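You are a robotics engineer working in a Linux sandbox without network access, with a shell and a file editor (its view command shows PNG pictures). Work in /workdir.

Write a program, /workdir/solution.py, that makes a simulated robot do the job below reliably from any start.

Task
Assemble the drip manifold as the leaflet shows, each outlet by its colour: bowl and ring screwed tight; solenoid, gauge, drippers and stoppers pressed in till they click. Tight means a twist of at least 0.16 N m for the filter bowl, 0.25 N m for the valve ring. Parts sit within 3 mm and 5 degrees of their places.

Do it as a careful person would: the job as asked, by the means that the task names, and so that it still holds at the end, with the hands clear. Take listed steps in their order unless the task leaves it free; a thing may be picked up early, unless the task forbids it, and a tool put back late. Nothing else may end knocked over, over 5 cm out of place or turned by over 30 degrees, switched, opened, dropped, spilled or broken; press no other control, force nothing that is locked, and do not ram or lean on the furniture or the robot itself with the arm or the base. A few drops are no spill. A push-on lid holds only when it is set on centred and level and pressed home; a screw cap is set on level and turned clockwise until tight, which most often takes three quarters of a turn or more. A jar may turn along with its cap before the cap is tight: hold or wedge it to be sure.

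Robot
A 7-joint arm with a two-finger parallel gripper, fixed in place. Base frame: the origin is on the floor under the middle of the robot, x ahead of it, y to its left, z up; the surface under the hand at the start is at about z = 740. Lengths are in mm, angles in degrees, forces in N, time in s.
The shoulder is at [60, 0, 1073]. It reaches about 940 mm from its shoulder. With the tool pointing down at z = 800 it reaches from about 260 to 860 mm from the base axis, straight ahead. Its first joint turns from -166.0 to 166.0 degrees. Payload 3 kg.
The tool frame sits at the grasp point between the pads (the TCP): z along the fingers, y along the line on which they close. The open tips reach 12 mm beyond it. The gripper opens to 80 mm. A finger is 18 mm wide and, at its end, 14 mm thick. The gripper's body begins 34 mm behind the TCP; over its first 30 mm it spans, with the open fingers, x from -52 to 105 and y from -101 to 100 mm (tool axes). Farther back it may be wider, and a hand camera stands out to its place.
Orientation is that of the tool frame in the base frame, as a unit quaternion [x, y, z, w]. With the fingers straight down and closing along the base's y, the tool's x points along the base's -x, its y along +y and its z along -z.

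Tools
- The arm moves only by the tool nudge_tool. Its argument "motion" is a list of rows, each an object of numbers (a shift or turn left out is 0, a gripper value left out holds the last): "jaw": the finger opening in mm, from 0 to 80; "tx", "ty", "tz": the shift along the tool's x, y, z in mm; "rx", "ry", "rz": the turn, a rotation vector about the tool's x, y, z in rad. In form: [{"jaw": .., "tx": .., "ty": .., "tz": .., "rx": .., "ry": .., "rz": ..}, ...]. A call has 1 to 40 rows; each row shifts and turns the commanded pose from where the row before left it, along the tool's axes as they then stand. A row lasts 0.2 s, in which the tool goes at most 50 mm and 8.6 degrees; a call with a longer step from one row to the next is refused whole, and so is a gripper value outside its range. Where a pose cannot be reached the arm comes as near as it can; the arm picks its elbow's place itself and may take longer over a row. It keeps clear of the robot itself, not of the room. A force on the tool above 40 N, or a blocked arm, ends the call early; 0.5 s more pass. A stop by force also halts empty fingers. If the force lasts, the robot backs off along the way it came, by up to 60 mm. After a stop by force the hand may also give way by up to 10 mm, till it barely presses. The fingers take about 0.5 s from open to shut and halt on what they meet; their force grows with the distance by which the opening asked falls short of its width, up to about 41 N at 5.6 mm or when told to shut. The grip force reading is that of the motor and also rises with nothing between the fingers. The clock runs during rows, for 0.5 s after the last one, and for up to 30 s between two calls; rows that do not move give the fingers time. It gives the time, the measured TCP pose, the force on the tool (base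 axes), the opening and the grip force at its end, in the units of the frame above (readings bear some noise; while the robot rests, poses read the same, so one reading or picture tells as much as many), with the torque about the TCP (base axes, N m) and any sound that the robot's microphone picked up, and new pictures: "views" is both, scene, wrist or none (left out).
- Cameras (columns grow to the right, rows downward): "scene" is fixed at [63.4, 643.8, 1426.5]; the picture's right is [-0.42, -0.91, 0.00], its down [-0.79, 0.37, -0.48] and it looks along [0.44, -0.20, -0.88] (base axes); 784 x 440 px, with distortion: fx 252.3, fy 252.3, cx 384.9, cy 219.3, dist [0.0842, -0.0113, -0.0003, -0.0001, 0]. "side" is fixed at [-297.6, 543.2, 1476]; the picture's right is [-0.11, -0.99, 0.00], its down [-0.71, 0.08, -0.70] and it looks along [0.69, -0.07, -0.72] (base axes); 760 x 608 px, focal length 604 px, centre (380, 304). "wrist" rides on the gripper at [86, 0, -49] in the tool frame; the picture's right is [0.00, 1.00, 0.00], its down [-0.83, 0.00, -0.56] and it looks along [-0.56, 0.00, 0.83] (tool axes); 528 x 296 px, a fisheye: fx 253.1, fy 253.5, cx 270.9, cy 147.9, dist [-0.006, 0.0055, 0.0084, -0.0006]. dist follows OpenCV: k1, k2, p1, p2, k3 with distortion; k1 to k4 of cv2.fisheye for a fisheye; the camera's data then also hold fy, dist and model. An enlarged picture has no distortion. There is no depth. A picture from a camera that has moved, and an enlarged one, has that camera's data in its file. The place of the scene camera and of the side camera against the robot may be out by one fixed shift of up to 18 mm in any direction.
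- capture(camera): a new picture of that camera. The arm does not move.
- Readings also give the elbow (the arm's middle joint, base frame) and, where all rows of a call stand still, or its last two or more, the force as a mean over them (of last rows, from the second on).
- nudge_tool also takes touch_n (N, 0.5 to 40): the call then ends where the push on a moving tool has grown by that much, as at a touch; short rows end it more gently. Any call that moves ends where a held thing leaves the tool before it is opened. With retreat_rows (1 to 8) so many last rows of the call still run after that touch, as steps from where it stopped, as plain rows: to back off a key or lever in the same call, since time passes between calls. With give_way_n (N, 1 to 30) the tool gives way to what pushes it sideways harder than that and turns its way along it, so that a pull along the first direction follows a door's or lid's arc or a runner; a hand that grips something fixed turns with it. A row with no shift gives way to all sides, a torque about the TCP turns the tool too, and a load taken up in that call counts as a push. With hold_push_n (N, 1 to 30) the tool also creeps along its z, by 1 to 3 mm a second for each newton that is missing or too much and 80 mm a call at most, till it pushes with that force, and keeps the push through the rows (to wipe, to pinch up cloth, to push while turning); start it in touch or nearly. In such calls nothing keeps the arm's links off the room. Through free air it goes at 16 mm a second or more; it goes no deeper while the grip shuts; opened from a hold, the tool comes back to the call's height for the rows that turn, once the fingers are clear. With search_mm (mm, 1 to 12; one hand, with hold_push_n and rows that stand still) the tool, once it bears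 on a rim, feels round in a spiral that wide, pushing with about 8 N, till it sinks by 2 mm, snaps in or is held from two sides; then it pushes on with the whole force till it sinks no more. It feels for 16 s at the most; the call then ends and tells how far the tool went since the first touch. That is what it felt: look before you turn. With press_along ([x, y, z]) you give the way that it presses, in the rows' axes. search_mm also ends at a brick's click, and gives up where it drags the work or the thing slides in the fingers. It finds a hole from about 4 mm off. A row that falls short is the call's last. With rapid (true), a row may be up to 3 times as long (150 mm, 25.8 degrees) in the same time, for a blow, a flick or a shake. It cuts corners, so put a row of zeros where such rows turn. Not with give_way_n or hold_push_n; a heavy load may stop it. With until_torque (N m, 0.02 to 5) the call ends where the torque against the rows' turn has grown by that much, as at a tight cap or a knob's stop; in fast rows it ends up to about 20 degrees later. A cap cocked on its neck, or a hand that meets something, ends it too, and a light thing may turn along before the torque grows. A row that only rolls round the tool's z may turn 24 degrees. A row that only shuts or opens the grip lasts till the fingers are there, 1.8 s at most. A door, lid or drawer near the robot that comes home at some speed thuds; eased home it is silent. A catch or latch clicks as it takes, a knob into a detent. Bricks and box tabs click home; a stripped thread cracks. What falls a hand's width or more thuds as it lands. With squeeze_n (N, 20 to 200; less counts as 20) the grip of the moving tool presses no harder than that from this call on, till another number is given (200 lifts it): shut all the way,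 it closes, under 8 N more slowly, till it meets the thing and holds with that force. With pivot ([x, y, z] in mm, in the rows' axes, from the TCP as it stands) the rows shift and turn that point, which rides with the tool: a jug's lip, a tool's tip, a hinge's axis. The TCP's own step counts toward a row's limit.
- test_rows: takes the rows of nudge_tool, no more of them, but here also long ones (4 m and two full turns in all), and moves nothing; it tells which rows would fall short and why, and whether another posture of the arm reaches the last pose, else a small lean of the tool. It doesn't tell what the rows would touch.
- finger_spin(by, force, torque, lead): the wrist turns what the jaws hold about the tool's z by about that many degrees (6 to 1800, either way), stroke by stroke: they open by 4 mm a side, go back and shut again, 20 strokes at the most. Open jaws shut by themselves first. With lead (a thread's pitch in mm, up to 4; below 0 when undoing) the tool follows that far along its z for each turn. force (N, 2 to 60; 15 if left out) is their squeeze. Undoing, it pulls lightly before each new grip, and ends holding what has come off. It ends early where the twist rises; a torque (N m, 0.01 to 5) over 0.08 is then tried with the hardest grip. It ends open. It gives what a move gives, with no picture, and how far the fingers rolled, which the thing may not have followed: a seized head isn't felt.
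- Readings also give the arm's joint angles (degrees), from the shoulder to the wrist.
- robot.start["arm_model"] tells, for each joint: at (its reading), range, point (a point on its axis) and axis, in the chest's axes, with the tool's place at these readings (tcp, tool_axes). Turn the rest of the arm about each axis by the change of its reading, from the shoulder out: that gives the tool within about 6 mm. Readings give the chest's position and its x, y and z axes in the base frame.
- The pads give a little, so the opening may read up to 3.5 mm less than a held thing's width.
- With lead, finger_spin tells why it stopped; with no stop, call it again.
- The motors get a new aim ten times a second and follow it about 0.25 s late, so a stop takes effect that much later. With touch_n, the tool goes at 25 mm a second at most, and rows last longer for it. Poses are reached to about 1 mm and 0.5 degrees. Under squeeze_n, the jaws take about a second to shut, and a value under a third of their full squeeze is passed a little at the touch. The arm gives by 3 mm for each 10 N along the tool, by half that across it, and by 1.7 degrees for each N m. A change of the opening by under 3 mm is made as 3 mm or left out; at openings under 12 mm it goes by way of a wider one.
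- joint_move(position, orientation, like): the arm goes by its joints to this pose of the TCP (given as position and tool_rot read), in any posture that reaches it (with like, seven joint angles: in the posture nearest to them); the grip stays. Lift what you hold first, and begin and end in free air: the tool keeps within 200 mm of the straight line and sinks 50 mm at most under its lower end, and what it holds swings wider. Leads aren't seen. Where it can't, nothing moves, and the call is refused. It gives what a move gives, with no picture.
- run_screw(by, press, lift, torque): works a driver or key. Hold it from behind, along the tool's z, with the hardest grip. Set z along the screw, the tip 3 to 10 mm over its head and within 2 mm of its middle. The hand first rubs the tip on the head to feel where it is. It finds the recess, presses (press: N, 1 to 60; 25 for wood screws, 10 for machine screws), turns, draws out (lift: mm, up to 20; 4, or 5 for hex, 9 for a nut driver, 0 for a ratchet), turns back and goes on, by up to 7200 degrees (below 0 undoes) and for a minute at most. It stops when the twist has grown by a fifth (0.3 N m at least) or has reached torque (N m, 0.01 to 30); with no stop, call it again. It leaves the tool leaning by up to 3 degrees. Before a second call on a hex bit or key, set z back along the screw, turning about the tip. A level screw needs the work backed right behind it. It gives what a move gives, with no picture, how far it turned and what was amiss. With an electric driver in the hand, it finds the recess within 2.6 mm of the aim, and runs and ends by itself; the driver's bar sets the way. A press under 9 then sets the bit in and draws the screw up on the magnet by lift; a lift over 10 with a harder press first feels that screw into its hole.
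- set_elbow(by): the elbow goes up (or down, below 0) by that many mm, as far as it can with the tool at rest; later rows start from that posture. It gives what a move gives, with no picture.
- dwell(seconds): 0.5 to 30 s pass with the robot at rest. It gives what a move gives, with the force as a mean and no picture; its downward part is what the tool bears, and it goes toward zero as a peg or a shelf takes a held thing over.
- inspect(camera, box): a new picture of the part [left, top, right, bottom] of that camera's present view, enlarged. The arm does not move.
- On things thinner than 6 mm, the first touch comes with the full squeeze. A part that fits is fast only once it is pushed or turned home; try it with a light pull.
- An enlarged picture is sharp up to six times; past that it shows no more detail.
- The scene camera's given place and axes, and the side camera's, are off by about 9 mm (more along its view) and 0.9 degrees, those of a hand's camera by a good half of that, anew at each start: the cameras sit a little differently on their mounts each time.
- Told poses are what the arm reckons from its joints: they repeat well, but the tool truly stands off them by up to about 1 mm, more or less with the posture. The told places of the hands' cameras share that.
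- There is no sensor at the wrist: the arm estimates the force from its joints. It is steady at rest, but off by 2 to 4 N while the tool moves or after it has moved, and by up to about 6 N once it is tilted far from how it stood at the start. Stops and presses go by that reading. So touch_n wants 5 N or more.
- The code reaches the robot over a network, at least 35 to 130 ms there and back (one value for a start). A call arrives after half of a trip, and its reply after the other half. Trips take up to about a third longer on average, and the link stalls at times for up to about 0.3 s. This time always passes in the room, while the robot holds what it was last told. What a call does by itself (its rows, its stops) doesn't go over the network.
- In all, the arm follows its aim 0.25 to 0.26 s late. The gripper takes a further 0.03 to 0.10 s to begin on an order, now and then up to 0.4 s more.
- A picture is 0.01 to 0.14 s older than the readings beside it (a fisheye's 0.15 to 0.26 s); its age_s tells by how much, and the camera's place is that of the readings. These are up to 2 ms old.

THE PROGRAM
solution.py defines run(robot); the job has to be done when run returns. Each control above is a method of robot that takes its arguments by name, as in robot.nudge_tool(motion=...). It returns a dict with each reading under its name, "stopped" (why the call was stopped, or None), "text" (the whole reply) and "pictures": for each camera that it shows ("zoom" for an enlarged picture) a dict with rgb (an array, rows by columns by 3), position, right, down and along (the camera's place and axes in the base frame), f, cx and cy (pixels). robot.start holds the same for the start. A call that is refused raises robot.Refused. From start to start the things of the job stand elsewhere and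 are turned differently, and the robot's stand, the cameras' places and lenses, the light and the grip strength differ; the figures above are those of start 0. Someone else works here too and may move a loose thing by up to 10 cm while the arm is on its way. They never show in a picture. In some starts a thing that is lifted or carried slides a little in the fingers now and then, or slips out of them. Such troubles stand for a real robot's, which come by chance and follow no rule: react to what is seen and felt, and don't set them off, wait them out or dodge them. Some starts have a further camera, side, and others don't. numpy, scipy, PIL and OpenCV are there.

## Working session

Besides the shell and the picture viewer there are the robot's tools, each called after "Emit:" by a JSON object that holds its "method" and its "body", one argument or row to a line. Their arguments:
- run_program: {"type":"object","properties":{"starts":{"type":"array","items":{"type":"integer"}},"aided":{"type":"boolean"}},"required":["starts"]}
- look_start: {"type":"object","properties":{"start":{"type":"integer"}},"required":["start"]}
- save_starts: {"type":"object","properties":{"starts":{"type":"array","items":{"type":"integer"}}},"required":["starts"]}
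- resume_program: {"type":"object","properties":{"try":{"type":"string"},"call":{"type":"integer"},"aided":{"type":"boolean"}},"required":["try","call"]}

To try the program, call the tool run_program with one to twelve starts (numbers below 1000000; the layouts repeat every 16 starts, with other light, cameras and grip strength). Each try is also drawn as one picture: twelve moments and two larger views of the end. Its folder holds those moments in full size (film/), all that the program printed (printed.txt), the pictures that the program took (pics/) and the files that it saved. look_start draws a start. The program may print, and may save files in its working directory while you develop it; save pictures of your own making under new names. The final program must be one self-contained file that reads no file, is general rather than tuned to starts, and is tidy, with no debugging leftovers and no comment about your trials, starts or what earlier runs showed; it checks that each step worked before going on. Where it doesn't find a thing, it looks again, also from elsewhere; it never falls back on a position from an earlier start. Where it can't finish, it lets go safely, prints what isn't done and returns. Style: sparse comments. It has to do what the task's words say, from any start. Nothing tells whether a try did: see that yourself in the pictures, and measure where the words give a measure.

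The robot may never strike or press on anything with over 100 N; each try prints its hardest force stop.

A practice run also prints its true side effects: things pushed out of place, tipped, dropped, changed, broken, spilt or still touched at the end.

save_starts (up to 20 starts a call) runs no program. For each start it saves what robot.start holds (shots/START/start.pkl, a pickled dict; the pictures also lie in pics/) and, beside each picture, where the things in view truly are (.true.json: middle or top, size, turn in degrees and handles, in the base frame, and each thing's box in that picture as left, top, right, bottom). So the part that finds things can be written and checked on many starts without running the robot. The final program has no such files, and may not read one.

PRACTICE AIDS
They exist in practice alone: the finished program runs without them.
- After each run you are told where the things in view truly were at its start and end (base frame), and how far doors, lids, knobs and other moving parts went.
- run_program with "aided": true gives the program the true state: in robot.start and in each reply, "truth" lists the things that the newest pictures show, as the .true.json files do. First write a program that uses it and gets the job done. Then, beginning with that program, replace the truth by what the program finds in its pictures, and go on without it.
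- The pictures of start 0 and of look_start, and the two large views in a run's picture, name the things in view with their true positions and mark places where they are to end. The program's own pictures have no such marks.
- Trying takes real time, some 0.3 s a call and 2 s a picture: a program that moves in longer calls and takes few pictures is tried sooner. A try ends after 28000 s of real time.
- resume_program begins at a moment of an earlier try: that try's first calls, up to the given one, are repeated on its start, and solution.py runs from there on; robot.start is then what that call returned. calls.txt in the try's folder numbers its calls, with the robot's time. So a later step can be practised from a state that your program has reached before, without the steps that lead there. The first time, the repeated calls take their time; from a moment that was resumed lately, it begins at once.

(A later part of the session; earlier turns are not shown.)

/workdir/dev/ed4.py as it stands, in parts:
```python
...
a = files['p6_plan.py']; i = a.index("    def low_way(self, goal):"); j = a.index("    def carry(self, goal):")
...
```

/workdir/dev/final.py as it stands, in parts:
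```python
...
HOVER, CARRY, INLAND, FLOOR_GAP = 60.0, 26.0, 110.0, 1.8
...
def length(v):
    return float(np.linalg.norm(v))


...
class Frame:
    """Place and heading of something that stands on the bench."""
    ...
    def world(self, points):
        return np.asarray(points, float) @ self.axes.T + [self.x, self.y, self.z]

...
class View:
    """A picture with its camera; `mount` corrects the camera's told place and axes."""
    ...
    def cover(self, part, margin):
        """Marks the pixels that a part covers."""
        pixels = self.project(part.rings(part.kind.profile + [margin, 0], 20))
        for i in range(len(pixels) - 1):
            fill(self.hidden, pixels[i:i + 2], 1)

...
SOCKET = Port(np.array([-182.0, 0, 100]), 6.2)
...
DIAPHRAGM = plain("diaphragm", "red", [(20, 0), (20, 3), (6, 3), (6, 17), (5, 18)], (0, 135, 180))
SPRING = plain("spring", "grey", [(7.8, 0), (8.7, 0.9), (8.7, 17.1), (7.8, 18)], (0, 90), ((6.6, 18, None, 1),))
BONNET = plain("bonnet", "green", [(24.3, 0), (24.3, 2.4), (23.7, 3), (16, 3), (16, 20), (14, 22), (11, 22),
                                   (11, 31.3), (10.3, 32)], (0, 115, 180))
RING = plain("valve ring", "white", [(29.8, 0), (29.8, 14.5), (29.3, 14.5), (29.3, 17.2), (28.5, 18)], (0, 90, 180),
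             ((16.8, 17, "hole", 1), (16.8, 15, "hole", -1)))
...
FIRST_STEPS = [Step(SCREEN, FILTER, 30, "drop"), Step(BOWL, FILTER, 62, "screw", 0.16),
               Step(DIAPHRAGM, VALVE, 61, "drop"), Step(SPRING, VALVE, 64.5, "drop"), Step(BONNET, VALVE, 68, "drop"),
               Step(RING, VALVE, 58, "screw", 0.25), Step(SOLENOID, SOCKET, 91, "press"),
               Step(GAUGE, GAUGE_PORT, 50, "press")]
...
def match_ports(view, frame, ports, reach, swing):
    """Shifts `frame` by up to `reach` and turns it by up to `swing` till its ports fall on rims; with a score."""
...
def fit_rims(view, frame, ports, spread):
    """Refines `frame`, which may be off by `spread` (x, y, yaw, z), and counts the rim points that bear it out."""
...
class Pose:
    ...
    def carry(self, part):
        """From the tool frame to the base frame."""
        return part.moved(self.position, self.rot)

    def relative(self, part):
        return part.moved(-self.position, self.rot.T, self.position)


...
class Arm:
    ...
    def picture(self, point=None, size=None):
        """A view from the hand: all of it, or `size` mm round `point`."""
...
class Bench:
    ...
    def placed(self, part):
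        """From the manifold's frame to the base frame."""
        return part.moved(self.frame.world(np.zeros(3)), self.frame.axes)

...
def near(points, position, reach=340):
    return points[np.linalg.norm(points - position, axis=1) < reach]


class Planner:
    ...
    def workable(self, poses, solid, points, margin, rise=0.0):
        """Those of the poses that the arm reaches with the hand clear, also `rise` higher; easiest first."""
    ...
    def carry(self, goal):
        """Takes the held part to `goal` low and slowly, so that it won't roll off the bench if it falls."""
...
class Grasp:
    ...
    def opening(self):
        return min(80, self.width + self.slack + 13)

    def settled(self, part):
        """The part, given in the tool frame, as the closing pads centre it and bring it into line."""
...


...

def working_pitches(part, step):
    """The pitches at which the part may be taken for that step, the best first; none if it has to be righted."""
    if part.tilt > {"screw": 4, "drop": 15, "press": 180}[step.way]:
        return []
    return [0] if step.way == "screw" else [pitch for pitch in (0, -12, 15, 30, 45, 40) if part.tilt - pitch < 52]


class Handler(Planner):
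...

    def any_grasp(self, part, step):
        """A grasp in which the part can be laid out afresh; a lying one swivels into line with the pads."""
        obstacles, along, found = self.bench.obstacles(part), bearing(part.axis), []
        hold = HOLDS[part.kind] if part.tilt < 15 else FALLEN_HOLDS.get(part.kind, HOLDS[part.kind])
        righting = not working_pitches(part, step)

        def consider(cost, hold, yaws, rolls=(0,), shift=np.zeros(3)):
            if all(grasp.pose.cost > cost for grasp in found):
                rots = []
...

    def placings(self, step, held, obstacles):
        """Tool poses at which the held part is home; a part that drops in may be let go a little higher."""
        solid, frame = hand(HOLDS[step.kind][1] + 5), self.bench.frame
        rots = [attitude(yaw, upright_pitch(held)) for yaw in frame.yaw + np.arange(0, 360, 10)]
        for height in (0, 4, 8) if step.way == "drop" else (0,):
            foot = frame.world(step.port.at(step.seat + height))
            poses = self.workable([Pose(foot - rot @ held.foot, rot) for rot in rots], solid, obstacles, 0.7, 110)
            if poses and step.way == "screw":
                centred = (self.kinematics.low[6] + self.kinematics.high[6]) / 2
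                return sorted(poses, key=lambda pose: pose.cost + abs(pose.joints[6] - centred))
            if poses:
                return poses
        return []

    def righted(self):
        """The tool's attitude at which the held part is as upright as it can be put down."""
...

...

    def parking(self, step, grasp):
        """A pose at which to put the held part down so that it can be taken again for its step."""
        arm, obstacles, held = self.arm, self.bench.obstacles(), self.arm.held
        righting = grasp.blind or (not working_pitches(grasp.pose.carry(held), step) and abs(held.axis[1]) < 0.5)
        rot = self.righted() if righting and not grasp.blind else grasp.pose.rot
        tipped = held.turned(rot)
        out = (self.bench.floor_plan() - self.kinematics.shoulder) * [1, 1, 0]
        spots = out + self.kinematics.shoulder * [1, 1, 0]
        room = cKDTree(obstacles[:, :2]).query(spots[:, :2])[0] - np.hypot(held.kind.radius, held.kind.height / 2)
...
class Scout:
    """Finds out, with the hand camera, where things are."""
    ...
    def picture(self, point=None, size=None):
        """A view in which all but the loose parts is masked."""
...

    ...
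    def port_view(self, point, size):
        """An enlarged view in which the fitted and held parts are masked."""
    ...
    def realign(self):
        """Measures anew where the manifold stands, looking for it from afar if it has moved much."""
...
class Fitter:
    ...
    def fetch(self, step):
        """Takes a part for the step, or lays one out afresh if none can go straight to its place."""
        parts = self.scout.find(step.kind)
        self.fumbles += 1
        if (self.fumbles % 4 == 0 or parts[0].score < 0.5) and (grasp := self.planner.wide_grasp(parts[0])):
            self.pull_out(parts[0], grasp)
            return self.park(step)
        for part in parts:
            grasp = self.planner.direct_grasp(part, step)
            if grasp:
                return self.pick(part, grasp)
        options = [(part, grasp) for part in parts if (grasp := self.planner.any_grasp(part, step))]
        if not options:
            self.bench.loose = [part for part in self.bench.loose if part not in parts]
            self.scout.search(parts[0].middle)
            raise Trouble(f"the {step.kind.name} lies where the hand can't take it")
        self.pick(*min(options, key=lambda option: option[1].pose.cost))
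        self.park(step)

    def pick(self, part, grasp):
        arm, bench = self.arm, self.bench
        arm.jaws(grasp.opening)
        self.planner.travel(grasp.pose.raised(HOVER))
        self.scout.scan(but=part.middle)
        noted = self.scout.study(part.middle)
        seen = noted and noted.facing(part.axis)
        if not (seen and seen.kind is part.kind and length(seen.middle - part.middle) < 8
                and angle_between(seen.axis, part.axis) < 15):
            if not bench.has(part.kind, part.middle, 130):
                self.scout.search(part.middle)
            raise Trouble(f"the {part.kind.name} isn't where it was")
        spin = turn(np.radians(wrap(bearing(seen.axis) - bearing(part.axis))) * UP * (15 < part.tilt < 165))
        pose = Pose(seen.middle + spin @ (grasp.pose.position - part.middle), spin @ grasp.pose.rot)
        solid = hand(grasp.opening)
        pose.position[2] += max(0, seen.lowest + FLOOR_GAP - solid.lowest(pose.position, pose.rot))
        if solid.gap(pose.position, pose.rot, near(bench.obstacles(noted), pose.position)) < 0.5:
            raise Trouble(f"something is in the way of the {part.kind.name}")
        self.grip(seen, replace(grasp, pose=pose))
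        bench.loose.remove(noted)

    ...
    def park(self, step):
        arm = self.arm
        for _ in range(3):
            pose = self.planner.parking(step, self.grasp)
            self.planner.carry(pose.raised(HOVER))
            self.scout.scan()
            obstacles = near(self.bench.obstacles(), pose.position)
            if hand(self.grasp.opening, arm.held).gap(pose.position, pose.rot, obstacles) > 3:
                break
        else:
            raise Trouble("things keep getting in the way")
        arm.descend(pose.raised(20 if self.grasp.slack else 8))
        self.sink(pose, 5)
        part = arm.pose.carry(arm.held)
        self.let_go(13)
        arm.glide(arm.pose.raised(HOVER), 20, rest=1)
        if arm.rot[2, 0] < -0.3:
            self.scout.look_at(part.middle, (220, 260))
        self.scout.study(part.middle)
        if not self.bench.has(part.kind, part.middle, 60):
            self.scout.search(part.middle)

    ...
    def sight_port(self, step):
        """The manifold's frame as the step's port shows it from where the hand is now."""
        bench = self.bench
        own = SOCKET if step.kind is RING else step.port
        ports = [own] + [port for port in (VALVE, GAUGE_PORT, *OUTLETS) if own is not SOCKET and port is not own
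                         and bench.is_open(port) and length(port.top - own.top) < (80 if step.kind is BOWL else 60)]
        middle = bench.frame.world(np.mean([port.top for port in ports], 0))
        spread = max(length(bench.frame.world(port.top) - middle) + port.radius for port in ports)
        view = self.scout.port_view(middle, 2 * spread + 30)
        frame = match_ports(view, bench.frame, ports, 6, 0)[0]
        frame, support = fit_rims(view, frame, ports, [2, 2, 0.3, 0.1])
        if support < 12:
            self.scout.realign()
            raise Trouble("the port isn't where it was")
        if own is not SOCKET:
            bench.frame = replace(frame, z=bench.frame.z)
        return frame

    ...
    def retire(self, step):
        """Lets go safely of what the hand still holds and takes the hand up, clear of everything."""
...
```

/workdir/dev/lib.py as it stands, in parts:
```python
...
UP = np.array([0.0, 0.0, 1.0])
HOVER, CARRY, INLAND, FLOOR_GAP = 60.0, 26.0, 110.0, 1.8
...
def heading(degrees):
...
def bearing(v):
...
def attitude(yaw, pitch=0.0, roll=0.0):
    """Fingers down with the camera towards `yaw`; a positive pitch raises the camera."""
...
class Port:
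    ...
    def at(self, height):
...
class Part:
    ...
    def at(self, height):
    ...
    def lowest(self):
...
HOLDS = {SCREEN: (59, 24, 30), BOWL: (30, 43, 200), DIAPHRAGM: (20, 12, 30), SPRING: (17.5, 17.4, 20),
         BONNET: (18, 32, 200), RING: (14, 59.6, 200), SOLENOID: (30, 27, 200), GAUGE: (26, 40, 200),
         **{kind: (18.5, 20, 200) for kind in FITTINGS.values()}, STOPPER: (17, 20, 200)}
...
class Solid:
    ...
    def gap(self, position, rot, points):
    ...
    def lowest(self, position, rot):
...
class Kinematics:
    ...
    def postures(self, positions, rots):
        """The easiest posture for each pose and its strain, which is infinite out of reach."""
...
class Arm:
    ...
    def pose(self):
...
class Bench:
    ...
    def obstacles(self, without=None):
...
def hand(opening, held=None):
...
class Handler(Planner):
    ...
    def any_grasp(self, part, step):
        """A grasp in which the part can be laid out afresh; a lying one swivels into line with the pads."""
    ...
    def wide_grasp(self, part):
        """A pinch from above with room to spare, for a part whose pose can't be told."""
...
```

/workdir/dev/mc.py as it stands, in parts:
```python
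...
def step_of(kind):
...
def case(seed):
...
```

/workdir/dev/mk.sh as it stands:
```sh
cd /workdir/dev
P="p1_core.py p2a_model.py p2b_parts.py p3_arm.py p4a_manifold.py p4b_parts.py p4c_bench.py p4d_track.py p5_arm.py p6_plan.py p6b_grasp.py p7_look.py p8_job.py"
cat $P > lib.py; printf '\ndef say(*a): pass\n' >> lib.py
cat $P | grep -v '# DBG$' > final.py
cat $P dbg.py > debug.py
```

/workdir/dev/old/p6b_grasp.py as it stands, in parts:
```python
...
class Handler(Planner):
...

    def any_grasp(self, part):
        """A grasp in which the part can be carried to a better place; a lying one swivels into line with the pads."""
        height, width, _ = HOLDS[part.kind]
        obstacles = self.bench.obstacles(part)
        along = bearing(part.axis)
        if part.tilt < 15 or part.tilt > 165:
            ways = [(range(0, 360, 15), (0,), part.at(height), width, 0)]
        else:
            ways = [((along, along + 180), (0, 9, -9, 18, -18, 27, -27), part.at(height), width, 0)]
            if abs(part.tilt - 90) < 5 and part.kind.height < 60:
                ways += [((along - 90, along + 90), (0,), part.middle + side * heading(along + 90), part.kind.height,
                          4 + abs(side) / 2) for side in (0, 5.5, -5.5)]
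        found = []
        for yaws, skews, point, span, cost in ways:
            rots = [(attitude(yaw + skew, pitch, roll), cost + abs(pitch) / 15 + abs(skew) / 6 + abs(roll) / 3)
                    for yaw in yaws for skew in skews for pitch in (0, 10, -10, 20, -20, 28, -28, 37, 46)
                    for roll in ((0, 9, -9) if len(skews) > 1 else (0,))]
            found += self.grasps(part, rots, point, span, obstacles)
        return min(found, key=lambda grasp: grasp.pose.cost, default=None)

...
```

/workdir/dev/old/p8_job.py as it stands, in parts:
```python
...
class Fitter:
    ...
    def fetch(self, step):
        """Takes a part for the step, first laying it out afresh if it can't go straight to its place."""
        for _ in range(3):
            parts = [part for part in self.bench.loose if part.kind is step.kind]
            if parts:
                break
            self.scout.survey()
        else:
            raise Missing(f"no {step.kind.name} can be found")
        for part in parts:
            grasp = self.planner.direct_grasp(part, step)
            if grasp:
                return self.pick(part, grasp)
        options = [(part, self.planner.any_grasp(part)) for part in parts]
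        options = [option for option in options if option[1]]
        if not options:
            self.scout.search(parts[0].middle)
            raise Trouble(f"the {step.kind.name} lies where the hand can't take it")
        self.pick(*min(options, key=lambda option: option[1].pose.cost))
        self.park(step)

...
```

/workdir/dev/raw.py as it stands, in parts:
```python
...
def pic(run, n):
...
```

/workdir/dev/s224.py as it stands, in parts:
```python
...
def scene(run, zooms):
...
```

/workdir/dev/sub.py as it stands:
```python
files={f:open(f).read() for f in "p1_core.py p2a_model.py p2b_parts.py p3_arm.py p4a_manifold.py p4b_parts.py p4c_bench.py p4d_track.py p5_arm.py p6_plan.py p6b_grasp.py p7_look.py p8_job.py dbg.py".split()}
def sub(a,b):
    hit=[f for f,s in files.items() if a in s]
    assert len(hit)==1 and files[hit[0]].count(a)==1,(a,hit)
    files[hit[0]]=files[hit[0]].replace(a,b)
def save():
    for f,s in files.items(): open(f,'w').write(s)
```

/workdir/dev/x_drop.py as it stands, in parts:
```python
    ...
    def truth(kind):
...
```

```bash
cd /workdir/dev; pkill -f mc.py; export OMP_NUM_THREADS=1 OPENBLAS_NUM_THREADS=1; cat mc0.txt mc1.txt | wc -l; cat > s226.py <<'E'
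from s224 import *
from mc import step_of
h=scene('031_start226',[(843,(860,340,750))]); b=h.bench; k=h.kinematics
b.trodden=[p.middle for p in truth(2)]
red,blue=b.loose
for p in (red,blue):
    print(p.kind.name, 'any',h.any_grasp(p,step_of(p.kind)) is not None,'wide',h.wide_grasp(p) is not None)
for p in (red,blue):
    b.loose=[p]; g=h.any_grasp(p,step_of(p.kind))
    print(p.kind.name,'alone',g and (g.pose.cost, g.width, round(bearing(g.pose.rot[:,0])), np.degrees(np.arcsin(g.pose.rot[2,0]))))
b.loose=[red,blue]
p=blue
out=bearing(p.middle-k.shoulder); obs=b.obstacles(p)
for name,hold,w in (('across',HOLDS[p.kind],33),('endwise',(18,36),49)):
    solid=hand(w); print(name,'yaw from',out-180,'axis',bearing(p.axis))
    for pitch in (-40,-28,-20,-10,0,10,20,28,37,47,53,60):
        line=''
        for d in range(-180,180,15):
            rot=attitude(out+d,pitch); pos=p.at(hold[0])-3.2*rot[:,2]; lift=max(0,p.lowest+FLOOR_GAP-solid.lowest(pos,rot)); pos[2]+=lift
            st=k.postures(pos[None],rot[None])
            g=solid.gap(pos,rot,obs)
            line+=' %s%s%s'%('R' if np.isfinite(st[1][0]) else '.', 'c' if g>2 else '.', 'z' if pos[2]-p.at(hold[0])[2]<11 else '.')
        print('%4d'%pitch,line)
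E
python s226.py
```

```text
12
red dripper any False wide False
blue dripper any False wide False
red dripper alone (np.float64(13.628898330959297), np.float64(36.0), 31, np.float64(42.0))
blue dripper alone (np.float64(9.235601818175862), 20, 75, np.float64(47.0))
across yaw from -156.20050293948552 axis 84.28330638489955
 -40  R.. R.. R.. R.. ... ... .c. .c. .c. .c. .c. ... ... ... ... ... ... ... ... ... ... R.. R.. R..
 -28  R.z R.z R.z ..z ..z ..z ..z ..z .cz .cz ..z ..z ..z ..z ..z ..z ..z ..z ..z ..z ..z ..z R.z R.z
 -20  R.z ..z ..z ..z ..z ..z ..z ..z .cz ..z ..z ..z ..z ..z ..z ..z ..z ..z ..z ..z ..z ..z ..z ..z
 -10  ..z ..z ..z ..z ..z ..z ..z ..z ..z ..z ..z ..z ..z ..z ..z ..z ..z ..z ..z ..z ..z ..z ..z ..z
   0  ..z ..z ..z ..z ..z ..z ..z ..z ..z ..z ..z ..z ..z ..z ..z ..z ..z ..z ..z ..z ..z ..z ..z ..z
  10  ..z ..z ..z ..z ..z ..z ..z ..z ..z ..z ..z ..z ..z ..z ..z ..z ..z ..z ..z ..z ..z ..z ..z ..z
  20  ..z ..z ..z ..z ..z ..z ..z ..z ..z ..z ..z ..z R.z ..z ..z ..z ..z ..z ..z ..z .cz ..z ..z ..z
  28  ..z ..z ..z ..z ..z ..z ..z ..z ..z ..z R.z R.z R.z R.z ..z ..z ..z ..z ..z ..z .cz .cz ..z ..z
  37  ..z ..z ..z ..z ..z ..z ..z ..z ..z R.z R.z R.z R.z R.z R.z R.z ..z ..z ..z ..z .cz .cz .cz ..z
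  47  ..z ..z ..z ..z ..z ..z ..z ..z ..z R.z R.z R.z R.z R.z R.z R.z ..z ..z ..z ..z .cz .cz .cz ..z
  53  ..z ..z ..z ..z ..z ..z ..z ..z ..z R.z R.z R.z R.z R.z R.z R.z ..z ..z ..z ..z .cz .cz .cz ..z
  60  ... ... ... ... ... ... ... ... ... R.. R.. R.. R.. R.. R.. R.. ... ... .c. .c. .c. .c. .c. ...
endwise yaw from -156.20050293948552 axis 84.28330638489955
 -40  R.. R.. R.. R.. ... ... .c. .c. .c. .c. .c. ... ... ... ... ... ... ... ... ... ... R.. R.. R..
 -28  R.z R.z R.z ..z ..z ..z ..z .cz .cz .cz ..z ..z ..z ..z ..z ..z ..z ..z ..z ..z ..z ..z R.z R.z
 -20  R.z ..z ..z ..z ..z ..z ..z .cz .cz ..z ..z ..z ..z ..z ..z ..z ..z ..z ..z ..z ..z ..z ..z ..z
 -10  ..z ..z ..z ..z ..z ..z ..z .cz ..z ..z ..z ..z ..z ..z ..z ..z ..z ..z ..z ..z ..z ..z ..z ..z
   0  ..z ..z ..z ..z ..z ..z ..z ..z ..z ..z ..z ..z ..z ..z ..z ..z ..z ..z ..z ..z ..z ..z ..z ..z
  10  ..z ..z ..z ..z ..z ..z ..z ..z ..z ..z ..z ..z ..z ..z ..z ..z ..z ..z ..z .cz ..z ..z ..z ..z
  20  ..z ..z ..z ..z ..z ..z ..z ..z ..z ..z ..z ..z R.z ..z ..z ..z ..z ..z ..z .cz .cz ..z ..z ..z
  28  ..z ..z ..z ..z ..z ..z ..z ..z ..z ..z R.z R.z R.z R.z ..z ..z ..z ..z ..z .cz .cz .cz ..z ..z
  37  ..z ..z ..z ..z ..z ..z ..z ..z ..z R.z R.z R.z R.z R.z R.z R.z ..z ..z ..z .cz .cz .cz .cz ..z
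  47  ..z ..z ..z ..z ..z ..z ..z ..z ..z R.z R.z R.z R.z R.z R.z R.z ..z ..z ..z ..z .cz .cz .cz ..z
  53  ..z ..z ..z ..z ..z ..z ..z ..z ..z R.z R.z R.z R.z R.z R.z R.z ..z ..z ..z ..z .cz .cz .cz ..z
  60  ... ... ... ... ... ... ... ... ... R.. R.. R.. R.. R.. R.. R.. ... ... .c. .c. .c. .c. .c. ...
```

```bash
cd /workdir/dev; export OMP_NUM_THREADS=1 OPENBLAS_NUM_THREADS=1; grep -n "blind\|park(\|retire(\|port_view" p*.py dbg.py; sed -n '/def fetch/,/def pull_out/p' p8_job.py | grep -n DBG; cat dbg.py
```

```text
p6b_grasp.py:13:    blind: bool = False
p6b_grasp.py:140:        righting = grasp.blind or (not working_pitches(grasp.pose.carry(held), step) and abs(held.axis[1]) < 0.5)
p6b_grasp.py:141:        rot = self.righted() if righting and not grasp.blind else grasp.pose.rot
p7_look.py:86:    def port_view(self, point, size):
p7_look.py:106:                view = self.port_view(middle, 240)
p8_job.py:34:            return self.park(step)
p8_job.py:45:        self.park(step)
p8_job.py:97:    def park(self, step):
p8_job.py:130:        view = self.scout.port_view(middle, 2 * spread + 30)
p8_job.py:279:            return self.park(step)
p8_job.py:406:    def retire(self, step):
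p8_job.py:413:                self.park(step)
p8_job.py:427:    fitter.retire(steps[0] if steps else None)
22:        say(' pick', part.kind.name, bench.frame.local(part.middle), 'tilt %.0f pitch %.0f cost %.1f' % (part.tilt, np.degrees(np.arcsin(grasp.pose.rot[2, 0])), grasp.pose.cost), 't', arm.reply['time'])  # DBG
39:        say('  seen', seen.middle - part.middle, '%.1f' % angle_between(seen.axis, part.axis))  # DBG


# ---- DEBUG
import re as _re, time as _time, pickle as _pickle, traceback as _tb
np.set_printoptions(precision=1, suppress=True, linewidth=200)
_log = open('log.txt', 'w')
def say(*a): print(*a, file=_log, flush=True)
def _brief(r):
    keep = [l for l in r['text'].split('\n') if not _re.match(r'(tool_rot|elbow|chest|joints allow|joint angles|stopped|truth)', l)]
    return '; '.join(keep).replace('contact_', '').replace('gripper_', '').replace('position', 'p').replace('mean force', 'mf').replace('grip_force', 'g').replace('time: ', 't')
_call = Arm.call
def _logged(self, control, **a):
    s = _call(self, control, **a)
    if (s and 'torque' not in s and 'search_mm' not in a) or (self.reply.get('heard') and 'snap' not in str(self.reply['heard'])):
        say('    CALL', control[0], len(a.get('motion', [])), _brief(self.reply)[:200], '|', (s or '')[:200])
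    return s
Arm.call = _logged
_pics = open('pics.pkl', 'wb'); _n = [0]; _fit = [None]; _truth = [None]
class _Spy:
    def __init__(self, robot): self._robot = robot
    def __getattr__(self, name):
        thing = getattr(self._robot, name)
        if name not in ('capture', 'inspect'): return thing
        def spied(**a):
            r = thing(**a); t = r.get('truth'); _truth[0] = t['things'] if isinstance(t, dict) else t
            return r
        return spied
_picture = Arm.picture
def _kept(self, point=None, size=None):
    v = _picture(self, point, size); f = _fit[0]; b = f.bench
    pic = dict(v.picture); pic['rgb'] = cv2.imencode('.jpg', np.ascontiguousarray(pic['rgb']), [cv2.IMWRITE_JPEG_QUALITY, 98, cv2.IMWRITE_JPEG_SAMPLING_FACTOR, cv2.IMWRITE_JPEG_SAMPLING_FACTOR_444])[1]
    P = lambda p: p and (p.kind.name, p.foot, p.axis, p.score, p.sight)
    F = lambda f: f and (f.x, f.y, f.yaw, f.z)
    _pickle.dump(dict(picture=pic, position=self.position, rot=self.rot, joints=self.joints, opening=self.opening, mount=self.mount, gain=self.gain, time=self.reply['time'], point=point, truth=_truth[0],
                      held=P(self.held), frame=F(b.frame), leaflet=F(b.leaflet), loose=[P(p) for p in b.loose], fitted=[P(p) for p in b.fitted], racks=b.racks.astype(np.float16), trodden=np.array(b.trodden, np.float16),
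                      why='<'.join(s.name for s in _tb.extract_stack()[-2:-7:-1])), _pics); _pics.flush()
    v.number = _n[0]; _n[0] += 1
    return v
Arm.picture = _kept
_init = Fitter.__init__
def _noted(self, robot):
    _fit[0] = self; spy = _Spy(robot)
    if RESUME: spy.start = _pickle.load(open(f'/workdir/shots/{RESUME[0].split("start")[1]}/start.pkl', 'rb'))
    _init(self, spy)
    if RESUME: self.arm.read(robot.start)
Fitter.__init__ = _noted
RESUME = None
_prepare = Fitter.prepare
def _resumed(self):
    if not RESUME: return _prepare(self)
    with open(f'/workdir/runs/{RESUME[0]}/pics.pkl', 'rb') as f:
        for _ in range(RESUME[1] + 1): p = _pickle.load(f)
    K = {k.name: k for k in KINDS}; PP = lambda t: Part(K[t[0]], *t[1:]); a, b = self.arm, self.bench
    a.mount, a.gain, b.frame, b.leaflet, b.racks = p['mount'], p['gain'], Frame(*p['frame']), Frame(*p['leaflet']), p['racks'].astype(float)
    b.loose, b.fitted = [PP(t) for t in p['loose']], [PP(t) for t in p['fitted']]
    b.trodden = list(p['trodden'].astype(float)) if 'trodden' in p else [q.middle for q in b.loose]
    colours = 'green red blue black red blue black green'.split()
    return (FIRST_STEPS + [Step(FITTINGS[c], o, 55, 'press') for c, o in zip(colours, OUTLETS)])[len(b.fitted):][:RESUME[2]]
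Fitter.prepare = _resumed
DROP = 0
_pick = Fitter.pick; _dropped = set()
def _clumsy(self, part, grasp):
    _pick(self, part, grasp); arm = self.arm; n = len(self.bench.fitted)
    if DROP and n not in _dropped and n < DROP:
        _dropped.add(n); rng = np.random.default_rng(int(abs(arm.position).sum() * 10))
        arm.glide(arm.pose.raised(25)); spin = [rng.uniform(-.5, .5), rng.uniform(-.35, .7), 0]
        arm.line(Pose(arm.position, arm.rot @ turn(spin))); arm.jaws(80); arm.nudge([row()] * 3); arm.line(Pose(arm.position, grasp.pose.rot)); arm.jaws(0)
        raise Trouble('TEST DROP')
Fitter.pick = _clumsy
_learn = Bench.learn
def _told(self, view, place):
    best = _learn(self, view, place)
    if best and _truth[0] and DROP:
        T = [t for t in _truth[0] if 'centre' in t and length((np.array(t['centre']) - best.middle)[:2]) < 15]
        if not T or abs(T[0].get('tilt', 0) - best.tilt) > 10: say('    WRONG?', best.kind.name, round(best.tilt), [(t['name'], t.get('tilt')) for t in T], view.number)
    return best
Bench.learn = _told
_run = run
def run(robot):
    try: _run(robot)
    except Exception: say(_tb.format_exc()); raise
    finally: say('END t', _fit[0].arm.reply['time'], 'pics', _n[0], 'cpu %.0f' % _time.process_time(), 'fitted', len(_fit[0].bench.fitted))
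```

```bash
cd /workdir/dev; export OMP_NUM_THREADS=1 OPENBLAS_NUM_THREADS=1; cat > ed5.py <<'E'
from sub import *
# depth-aware mask, and another viewpoint after a failed sighting
sub('''    def port_view(self, point, size):
        """An enlarged view in which the fitted and held parts are masked."""
        view = self.arm.picture(point, size)
        shut = any(part.kind is BONNET for part in self.bench.fitted)
        for part in self.bench.fitted:
            if not (shut and part.kind in (DIAPHRAGM, SPRING, BONNET, RING)):
                view.cover(self.bench.placed(part), 0.5)
''','''    def port_view(self, ports, size):
        """An enlarged view of the ports in which the parts that may hide them are masked."""
        tops = self.bench.frame.world([port.top for port in ports])
        view = self.arm.picture(tops.mean(0), size)
        farthest = np.linalg.norm((tops - view.eye)[:, :2], axis=1).max()
        shut = any(part.kind is BONNET for part in self.bench.fitted)
        for part in map(self.bench.placed, self.bench.fitted):
            behind = length((part.foot - view.eye)[:2]) > farthest + part.kind.radius
            if not (behind or shut and part.kind in (DIAPHRAGM, SPRING, BONNET, RING)):
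                view.cover(part, 0.5)
''')
sub("self.port_view(middle, 240)","self.port_view(ports, 240)")
sub("self.scout.port_view(middle, 2 * spread + 30)","self.scout.port_view(ports, 2 * spread + 30)")
sub('''        if support < 12:
            self.scout.realign()''','''        if support < 12:
            self.planner.shunned.append(self.arm.pose)
            self.scout.realign()''')
# the way a part goes in follows from its kind
sub('''def working_pitches(part, step):
    """The pitches at which the part may be taken for that step, the best first; none if it has to be righted."""
    if part.tilt > {"screw": 4, "drop": 15, "press": 180}[step.way]:
        return []
    return [0] if step.way == "screw" else''','''def working_pitches(part):
    """The pitches at which the part may be taken to be fitted, the best first; none if it has to be righted."""
    way = next((step.way for step in FIRST_STEPS if step.kind is part.kind), "press")
    if part.tilt > {"screw": 4, "drop": 15, "press": 180}[way]:
        return []
    return [0] if way == "screw" else''')
import re
for f in files:
    s=files[f]
    s=re.sub(r'working_pitches\(((?:[^()]|\([^()]*\))*), step\)',r'working_pitches(\1)',s)
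    s=s.replace('any_grasp(part, step)','any_grasp(part)').replace('any_grasp(self, part, step)','any_grasp(self, part)')
    s=s.replace('parking(step, self.grasp)','parking(self.grasp)').replace('parking(self, step, grasp)','parking(self, grasp)')
    s=s.replace('park(step)','park()').replace('park(self, step)','park(self)').replace('retire(self, step)','retire(self)')
    s=s.replace('fitter.retire(steps[0] if steps else None)','fitter.retire()').replace('grasp.blind','grasp.makeshift')
    files[f]=s
sub('''    blind: bool = False
''','''    makeshift: bool = False
    room: float = 13.0
    margin: float = 2.0
''')
sub("min(80, self.width + self.slack + 13)","min(80, self.width + self.slack + self.room)")
sub('''        righting = grasp.makeshift or (not working_pitches(grasp.pose.carry(held)) and abs(held.axis[1]) < 0.5)''',
    '''        righting = grasp.makeshift or (not working_pitches(grasp.pose.carry(held)) and abs(held.axis[1]) < 0.5)''')
sub('''    def placings(self, step, held, obstacles):''','''    def tip_poses(self, part, grasp):
        """Poses at which the ends of the pads, and nothing else of the hand, close on the grasp's place."""
        wide, shut, point = hand(grasp.opening), hand(grasp.width + 1), part.at(grasp.height)
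        endwise = grasp.width == part.kind.height
        for yaw, pitch in itertools.product(range(0, 360, 10), (-40, -28, 0, 28, 37, 45, 53)):
            rot = attitude(yaw, pitch)
            lengthwise = abs(part.axis @ rot[:, 1])
            for aside, depth in ((0, 5), (0, 8.5), (5, 8.5), (-5, 8.5)):
                if lengthwise > 0.95 if endwise else lengthwise < 0.5:
                    pose = Pose(point - rot @ [aside, 0, depth], rot)
                    pose.position[2] += max(0, part.lowest + FLOOR_GAP - wide.lowest(pose.position, rot))
                    x, _, z = (point - pose.position) @ rot
                    held = pose.carry(grasp.settled(pose.relative(part)))
                    if (abs(x) < 6.5 and z < 9.5 and wide.gap(pose.position, rot, part.skin) > 1
                            and shut.gap(pose.position, rot, held.skin) > -1):
                        yield replace(pose, cost=(abs(x) + z) / 4)

    def tip_grasp(self, part):
        """A pinch on any stretch of a part that is hemmed in or all but out of reach; it may graze a neighbour."""
        kind, obstacles, found = part.kind, self.bench.obstacles(part), []
        holds = [(height, 2 * r0) for (r0, h0), (r1, h1) in zip(kind.profile, kind.profile[1:])
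                 if r0 == r1 >= 4 and h1 - h0 > 6 for height in (h0 + 3, h1 - 3)]
        if abs(part.tilt - 90) < 5 and kind.height < 60:
            holds.append((kind.height / 2, kind.height))
        for room, (height, width) in itertools.product((9, 4), holds):
            grasp = Grasp(None, height, width, HOLDS[kind][2], 2, True, room, -2)
            poses = self.workable(self.tip_poses(part, grasp), hand(grasp.opening), obstacles, grasp.margin, HOVER)
            found += [replace(grasp, pose=pose) for pose in poses[:1]]
        return min(found, key=lambda grasp: grasp.pose.cost, default=None)

    def placings(self, step, held, obstacles):''')
sub('''        if not options:
            self.bench.loose = [part for part in self.bench.loose if part not in parts]''','''        if not options and self.fumbles % 4 == 2:
            options = self.last_resorts(parts[0])
        if not options:
            self.bench.loose = [part for part in self.bench.loose if part not in parts]''')
sub('''    def pick(self, part, grasp):''','''    def last_resorts(self, wanted):
        """Ways to get a part that the hand can't take, or one that hems it in, to an open place."""
        parts = [part for part in self.bench.loose if length(part.middle - wanted.middle) < 80]
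        return [(part, grasp) for part in parts
                if (grasp := self.planner.any_grasp(part) or self.planner.tip_grasp(part))]

    def pick(self, part, grasp):''')
sub("near(bench.obstacles(noted), pose.position)) < 0.5:","near(bench.obstacles(noted), pose.position)) < grasp.margin - 1.5:")
sub('''        usable = (working_pitches(self.grasp.pose.carry(arm.held)) and abs(arm.held.axis[1]) < 0.5
                  and self.misses < 2 and not self.grasp.slack)''','''        usable = (arm.held.kind is step.kind and working_pitches(self.grasp.pose.carry(arm.held))
                  and abs(arm.held.axis[1]) < 0.5 and self.misses < 2 and not self.grasp.slack)''')
save()
E
python ed5.py && sh mk.sh && awk 'length>120' final.py; diff old5/final.py final.py | grep -c '^[<>]'; sed -i 's/h.any_grasp(p,step_of(p.kind))/h.any_grasp(p)/' mc.py
cat > s227.py <<'E'
from s224 import *
from mc import *
def show(h,p):
    t=time.time(); g=h.tip_grasp(p)
    s='none'
    if g:
        gap=hand(g.opening).gap(g.pose.position,g.pose.rot,h.bench.obstacles(p))
        h.arm.held=g.settled(g.pose.relative(p)); h.arm.opening=g.width; h.arm.position,h.arm.rot,h.arm.joints=g.pose.position,g.pose.rot,g.pose.joints
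        h.bench.loose.remove(p); pk=h.parking(g); h.bench.loose.append(p); h.arm.held=None
        s='cost %.1f h %.0f w %.0f room %d yaw %.0f pitch %.0f local %s gap %.1f q4 %.0f park %s'%(g.pose.cost,g.height,g.width,g.room,bearing(g.pose.rot[:,0]),np.degrees(np.arcsin(g.pose.rot[2,0])),(p.at(g.height)-g.pose.position)@g.pose.rot,gap,np.degrees(g.pose.joints[3]),pk.position.round())
    print(p.kind.name,'r %.0f'%length((p.middle-h.kinematics.shoulder)[:2]),s,'%.0f s'%(time.time()-t),flush=True)
for run,z,L in (('031_start224',[(256,(263,872,749))],0),('031_start226',[(843,(860,340,750))],2)):
    h=scene(run,z); h.bench.trodden=[p.middle for p in truth(L)]
    for p in list(h.bench.loose): show(h,p)
for seed in (18,113,287,353,636,705,756,776):
    h,q=case(seed); show(h,q)
E
python s227.py
```

```text
113
diaphragm r 897 none 7 s
red dripper r 879 cost 8.3 h 18 w 36 room 9 yaw 30 pitch 37 local [-5.  -0.   8.5] gap -0.5 q4 55 park [435. 254. 760.] 3 s
blue dripper r 857 none 3 s
blue dripper r 916 none 4 s
bonnet r 908 none 5 s
diaphragm r 924 none 6 s
bonnet r 911 none 4 s
blue dripper r 814 cost 5.9 h 15 w 20 room 4 yaw 10 pitch 45 local [-2.2 -0.   7.2] gap -1.5 q4 76 park [546. 344. 757.] 5 s
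bonnet r 890 none 4 s
filter screen r 911 cost 5.3 h 66 w 24 room 9 yaw 70 pitch 53 local [-0.   0.   8.5] gap 142.2 q4 52 park [282. 748. 812.] 30 s
black stopper r 899 cost 7.8 h 19 w 20 room 9 yaw 10 pitch 45 local [5.  0.  8.5] gap 29.4 q4 52 park [484. 272. 762.] 13 s
```

```bash
cd /workdir/dev; export OMP_NUM_THREADS=1 OPENBLAS_NUM_THREADS=1; cat > s228.py <<'E'
from s224 import *
h=scene('031_start224',[(256,(263,872,749))]); k=h.kinematics; p=h.bench.loose[0]; obs=h.bench.obstacles(p)
print(np.degrees(k.low),np.degrees(k.high))
g=Grasp(None,14,12,30,2,True,9,-2); poses=list(h.tip_poses(p,g)); solid=hand(g.opening)
P=np.array([q.position for q in poses]); R=np.array([q.rot for q in poses]); st=k.postures(P,R)
print(len(poses),np.isfinite(st[1]).sum())
for q,j,s in zip(poses,*st):
    if np.isfinite(s): print('yaw %.0f pitch %.0f'%(bearing(q.rot[:,0]),np.degrees(np.arcsin(q.rot[2,0]))),(p.at(14)-q.position)@q.rot,'gap %.1f'%solid.gap(q.position,q.rot,obs),np.degrees(j).round())
# reach by pitch
for pitch in (-53,-47,-40,-34,-28,0,28,37,45,53,60):
    rs=np.arange(780,920,2.); out=77; rot=attitude(out+(180 if pitch<0 else 0),pitch)
    P=k.shoulder*[1,1,0]+rs[:,None]*heading(out)+760*UP
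    s=k.postures(P,np.tile(rot,(len(rs),1,1))); ok=np.isfinite(s[1])
    print(pitch,rs[ok].max(),np.degrees(s[0][ok][-1]).round(),'lowest',hand(23).lowest(np.zeros(3),rot).__round__(1))
E
python s228.py
```

```text
[-164.  -99. -164.    6. -164.  -33. -209.] [164.  99. 164. 174. 164. 179. 119.]
568 0
-53 888.0 [77. 92. -0. 34. -0.  0.  0.] lowest -46.2
-47 890.0 [77. 91. -0. 33. -0.  9.  0.] lowest -36.0
-40 888.0 [77. 90. -0. 30. -0. 19.  0.] lowest -23.7
-34 882.0 [77. 88. -0. 31. -0. 26.  0.] lowest -15.0
-28 872.0 [77. 85.  0. 35. -0. 32.  0.] lowest -14.8
0 798.0 [  76.   80.    3.   34.   -4.   66. -179.] lowest -12.0
28 872.0 [  75.   85.    4.   34.   -6.   33. -178.] lowest -14.8
37 884.0 [  77.   87.   -0.   35.    1.   21. -180.] lowest -15.0
45 890.0 [  77.   91.    1.   32.   -2.   12. -179.] lowest -14.8
53 888.0 [  76.   92.    1.   34.   -5.    0. -177.] lowest -15.0
60 882.0 [  76.   95.   -1.   33.  -10.   -8. -169.] lowest -23.0
```

```bash
cd /workdir/dev; export OMP_NUM_THREADS=1 OPENBLAS_NUM_THREADS=1; cat > ed6.py <<'E'
from sub import *
sub('''        endwise = grasp.width == part.kind.height
        for yaw, pitch in itertools.product(range(0, 360, 10), (-40, -28, 0, 28, 37, 45, 53)):
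            rot = attitude(yaw, pitch)
            lengthwise = abs(part.axis @ rot[:, 1])
            for aside, depth in ((0, 5), (0, 8.5), (5, 8.5), (-5, 8.5)):
                if lengthwise > 0.95 if endwise else lengthwise < 0.5:
                    pose = Pose(point - rot @ [aside, 0, depth], rot)
                    pose.position[2] += max(0, part.lowest + FLOOR_GAP - wide.lowest(pose.position, rot))
                    x, _, z = (point - pose.position) @ rot
                    held = pose.carry(grasp.settled(pose.relative(part)))
                    if (abs(x) < 6.5 and z < 9.5 and wide.gap(pose.position, rot, part.skin) > 1
                            and shut.gap(pose.position, rot, held.skin) > -1):
                        yield replace(pose, cost=(abs(x) + z) / 4)
''','''        yaws = bearing(point - self.kinematics.shoulder) + np.arange(0, 360, 10)
        rots = [attitude(yaw, pitch) for yaw in yaws for pitch in (-40, -28, 0, 28, 37, 45, 53)]
        if grasp.width == part.kind.height:
            rots = [rot for rot in rots if abs(part.axis @ rot[:, 1]) > 0.95]
        else:
            rots = [rot for rot in rots if abs(part.axis @ rot[:, 1]) < 0.5]
        for rot, (aside, depth) in itertools.product(rots, ((0, 5), (0, 8), (5, 8), (-5, 8), (2, 10))):
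            pose = Pose(point - rot @ [aside, 0, depth], rot)
            pose.position[2] += max(0, part.lowest + FLOOR_GAP - wide.lowest(pose.position, rot))
            x, _, z = (point - pose.position) @ rot
            if (abs(x) < 6.5 and z < 10.1 and wide.gap(pose.position, rot, part.skin) > 1
                    and shut.gap(pose.position, rot, pose.carry(grasp.settled(pose.relative(part))).skin) > -1):
                yield replace(pose, cost=abs(x) / 4 + (z / 7) ** 4)
''')
save()
E
python ed6.py && sh mk.sh && awk 'length>120' final.py; python s227.py
```

```text
diaphragm r 897 cost 8.7 h 14 w 12 room 9 yaw 77 pitch 45 local [ 2.  0. 10.] gap 17.3 q4 53 park [ 51. 608. 760.] 8 s
red dripper r 879 cost 6.9 h 18 w 36 room 9 yaw 22 pitch 37 local [-0.24  0.    8.32] gap -1.9 q4 57 park [433. 257. 757.] 5 s
blue dripper r 857 none 4 s
blue dripper r 916 none 6 s
bonnet r 908 none 6 s
diaphragm r 924 none 8 s
bonnet r 911 none 4 s
blue dripper r 814 cost 5.0 h 15 w 20 room 4 yaw 9 pitch 45 local [-2.2 -0.   7.2] gap -1.1 q4 76 park [546. 344. 757.] 6 s
bonnet r 890 none 5 s
filter screen r 911 cost 5.0 h 66 w 24 room 9 yaw 70 pitch 53 local [ 0. -0.  8.] gap 142.1 q4 52 park [284. 745. 811.] 38 s
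black stopper r 899 cost 7.9 h 19 w 20 room 9 yaw 12 pitch 45 local [ 5. -0.  8.] gap 27.0 q4 52 park [483. 270. 761.] 16 s
```

```bash
cd /workdir/dev; export OMP_NUM_THREADS=1 OPENBLAS_NUM_THREADS=1; cat > s243.py <<'E'
from s224 import *
run='031_start242'
h=scene(run,[]); b=h.bench; a=h.arm
b.frame=Frame(535.88,382.23,315.21,740.0); b.fitted=[s.home for s in FIRST_STEPS[:6]]
sc=Scout(a,b,h)
for n in (542,555,581,753):
    a.picture=lambda *x: View(pic(run,n),a.mount,a.gain)
    v=sc.port_view([SOCKET],44)
    old=a.picture(); old.cover(b.placed(b.fitted[1]),.5)
    print(n,[fit_rims(u,match_ports(u,b.frame,[SOCKET],6,0)[0],[SOCKET],[2,2,.3,.1])[1] for u in (old,v)])
E
python s243.py; python -m pyflakes final.py 2>/dev/null | head; diff old5/final.py final.py | grep '^>' | grep -n "working_pitches\|park" ; cp final.py ../solution.py
```

```text
542 [0, 42]
555 [0, 41]
581 [0, 42]
753 [0, 42]
5:> def working_pitches(part):
10:>         for pitch in working_pitches(part):
12:>         righting = not working_pitches(part)
43:>     def parking(self, grasp):
44:>         righting = grasp.makeshift or (not working_pitches(grasp.pose.carry(held)) and abs(held.axis[1]) < 0.5)
46:>                 for pitch in [] if righting else working_pitches(laid)[:1]:
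57:>             return self.park()
61:>         self.park()
69:>     def park(self):
70:>             pose = self.planner.parking(self.grasp)
73:>         usable = (arm.held.kind is step.kind and working_pitches(self.grasp.pose.carry(arm.held))
75:>             return self.park()
76:>         grasp = next((grasp for pitch in working_pitches(part)
78:>                 self.park()
```

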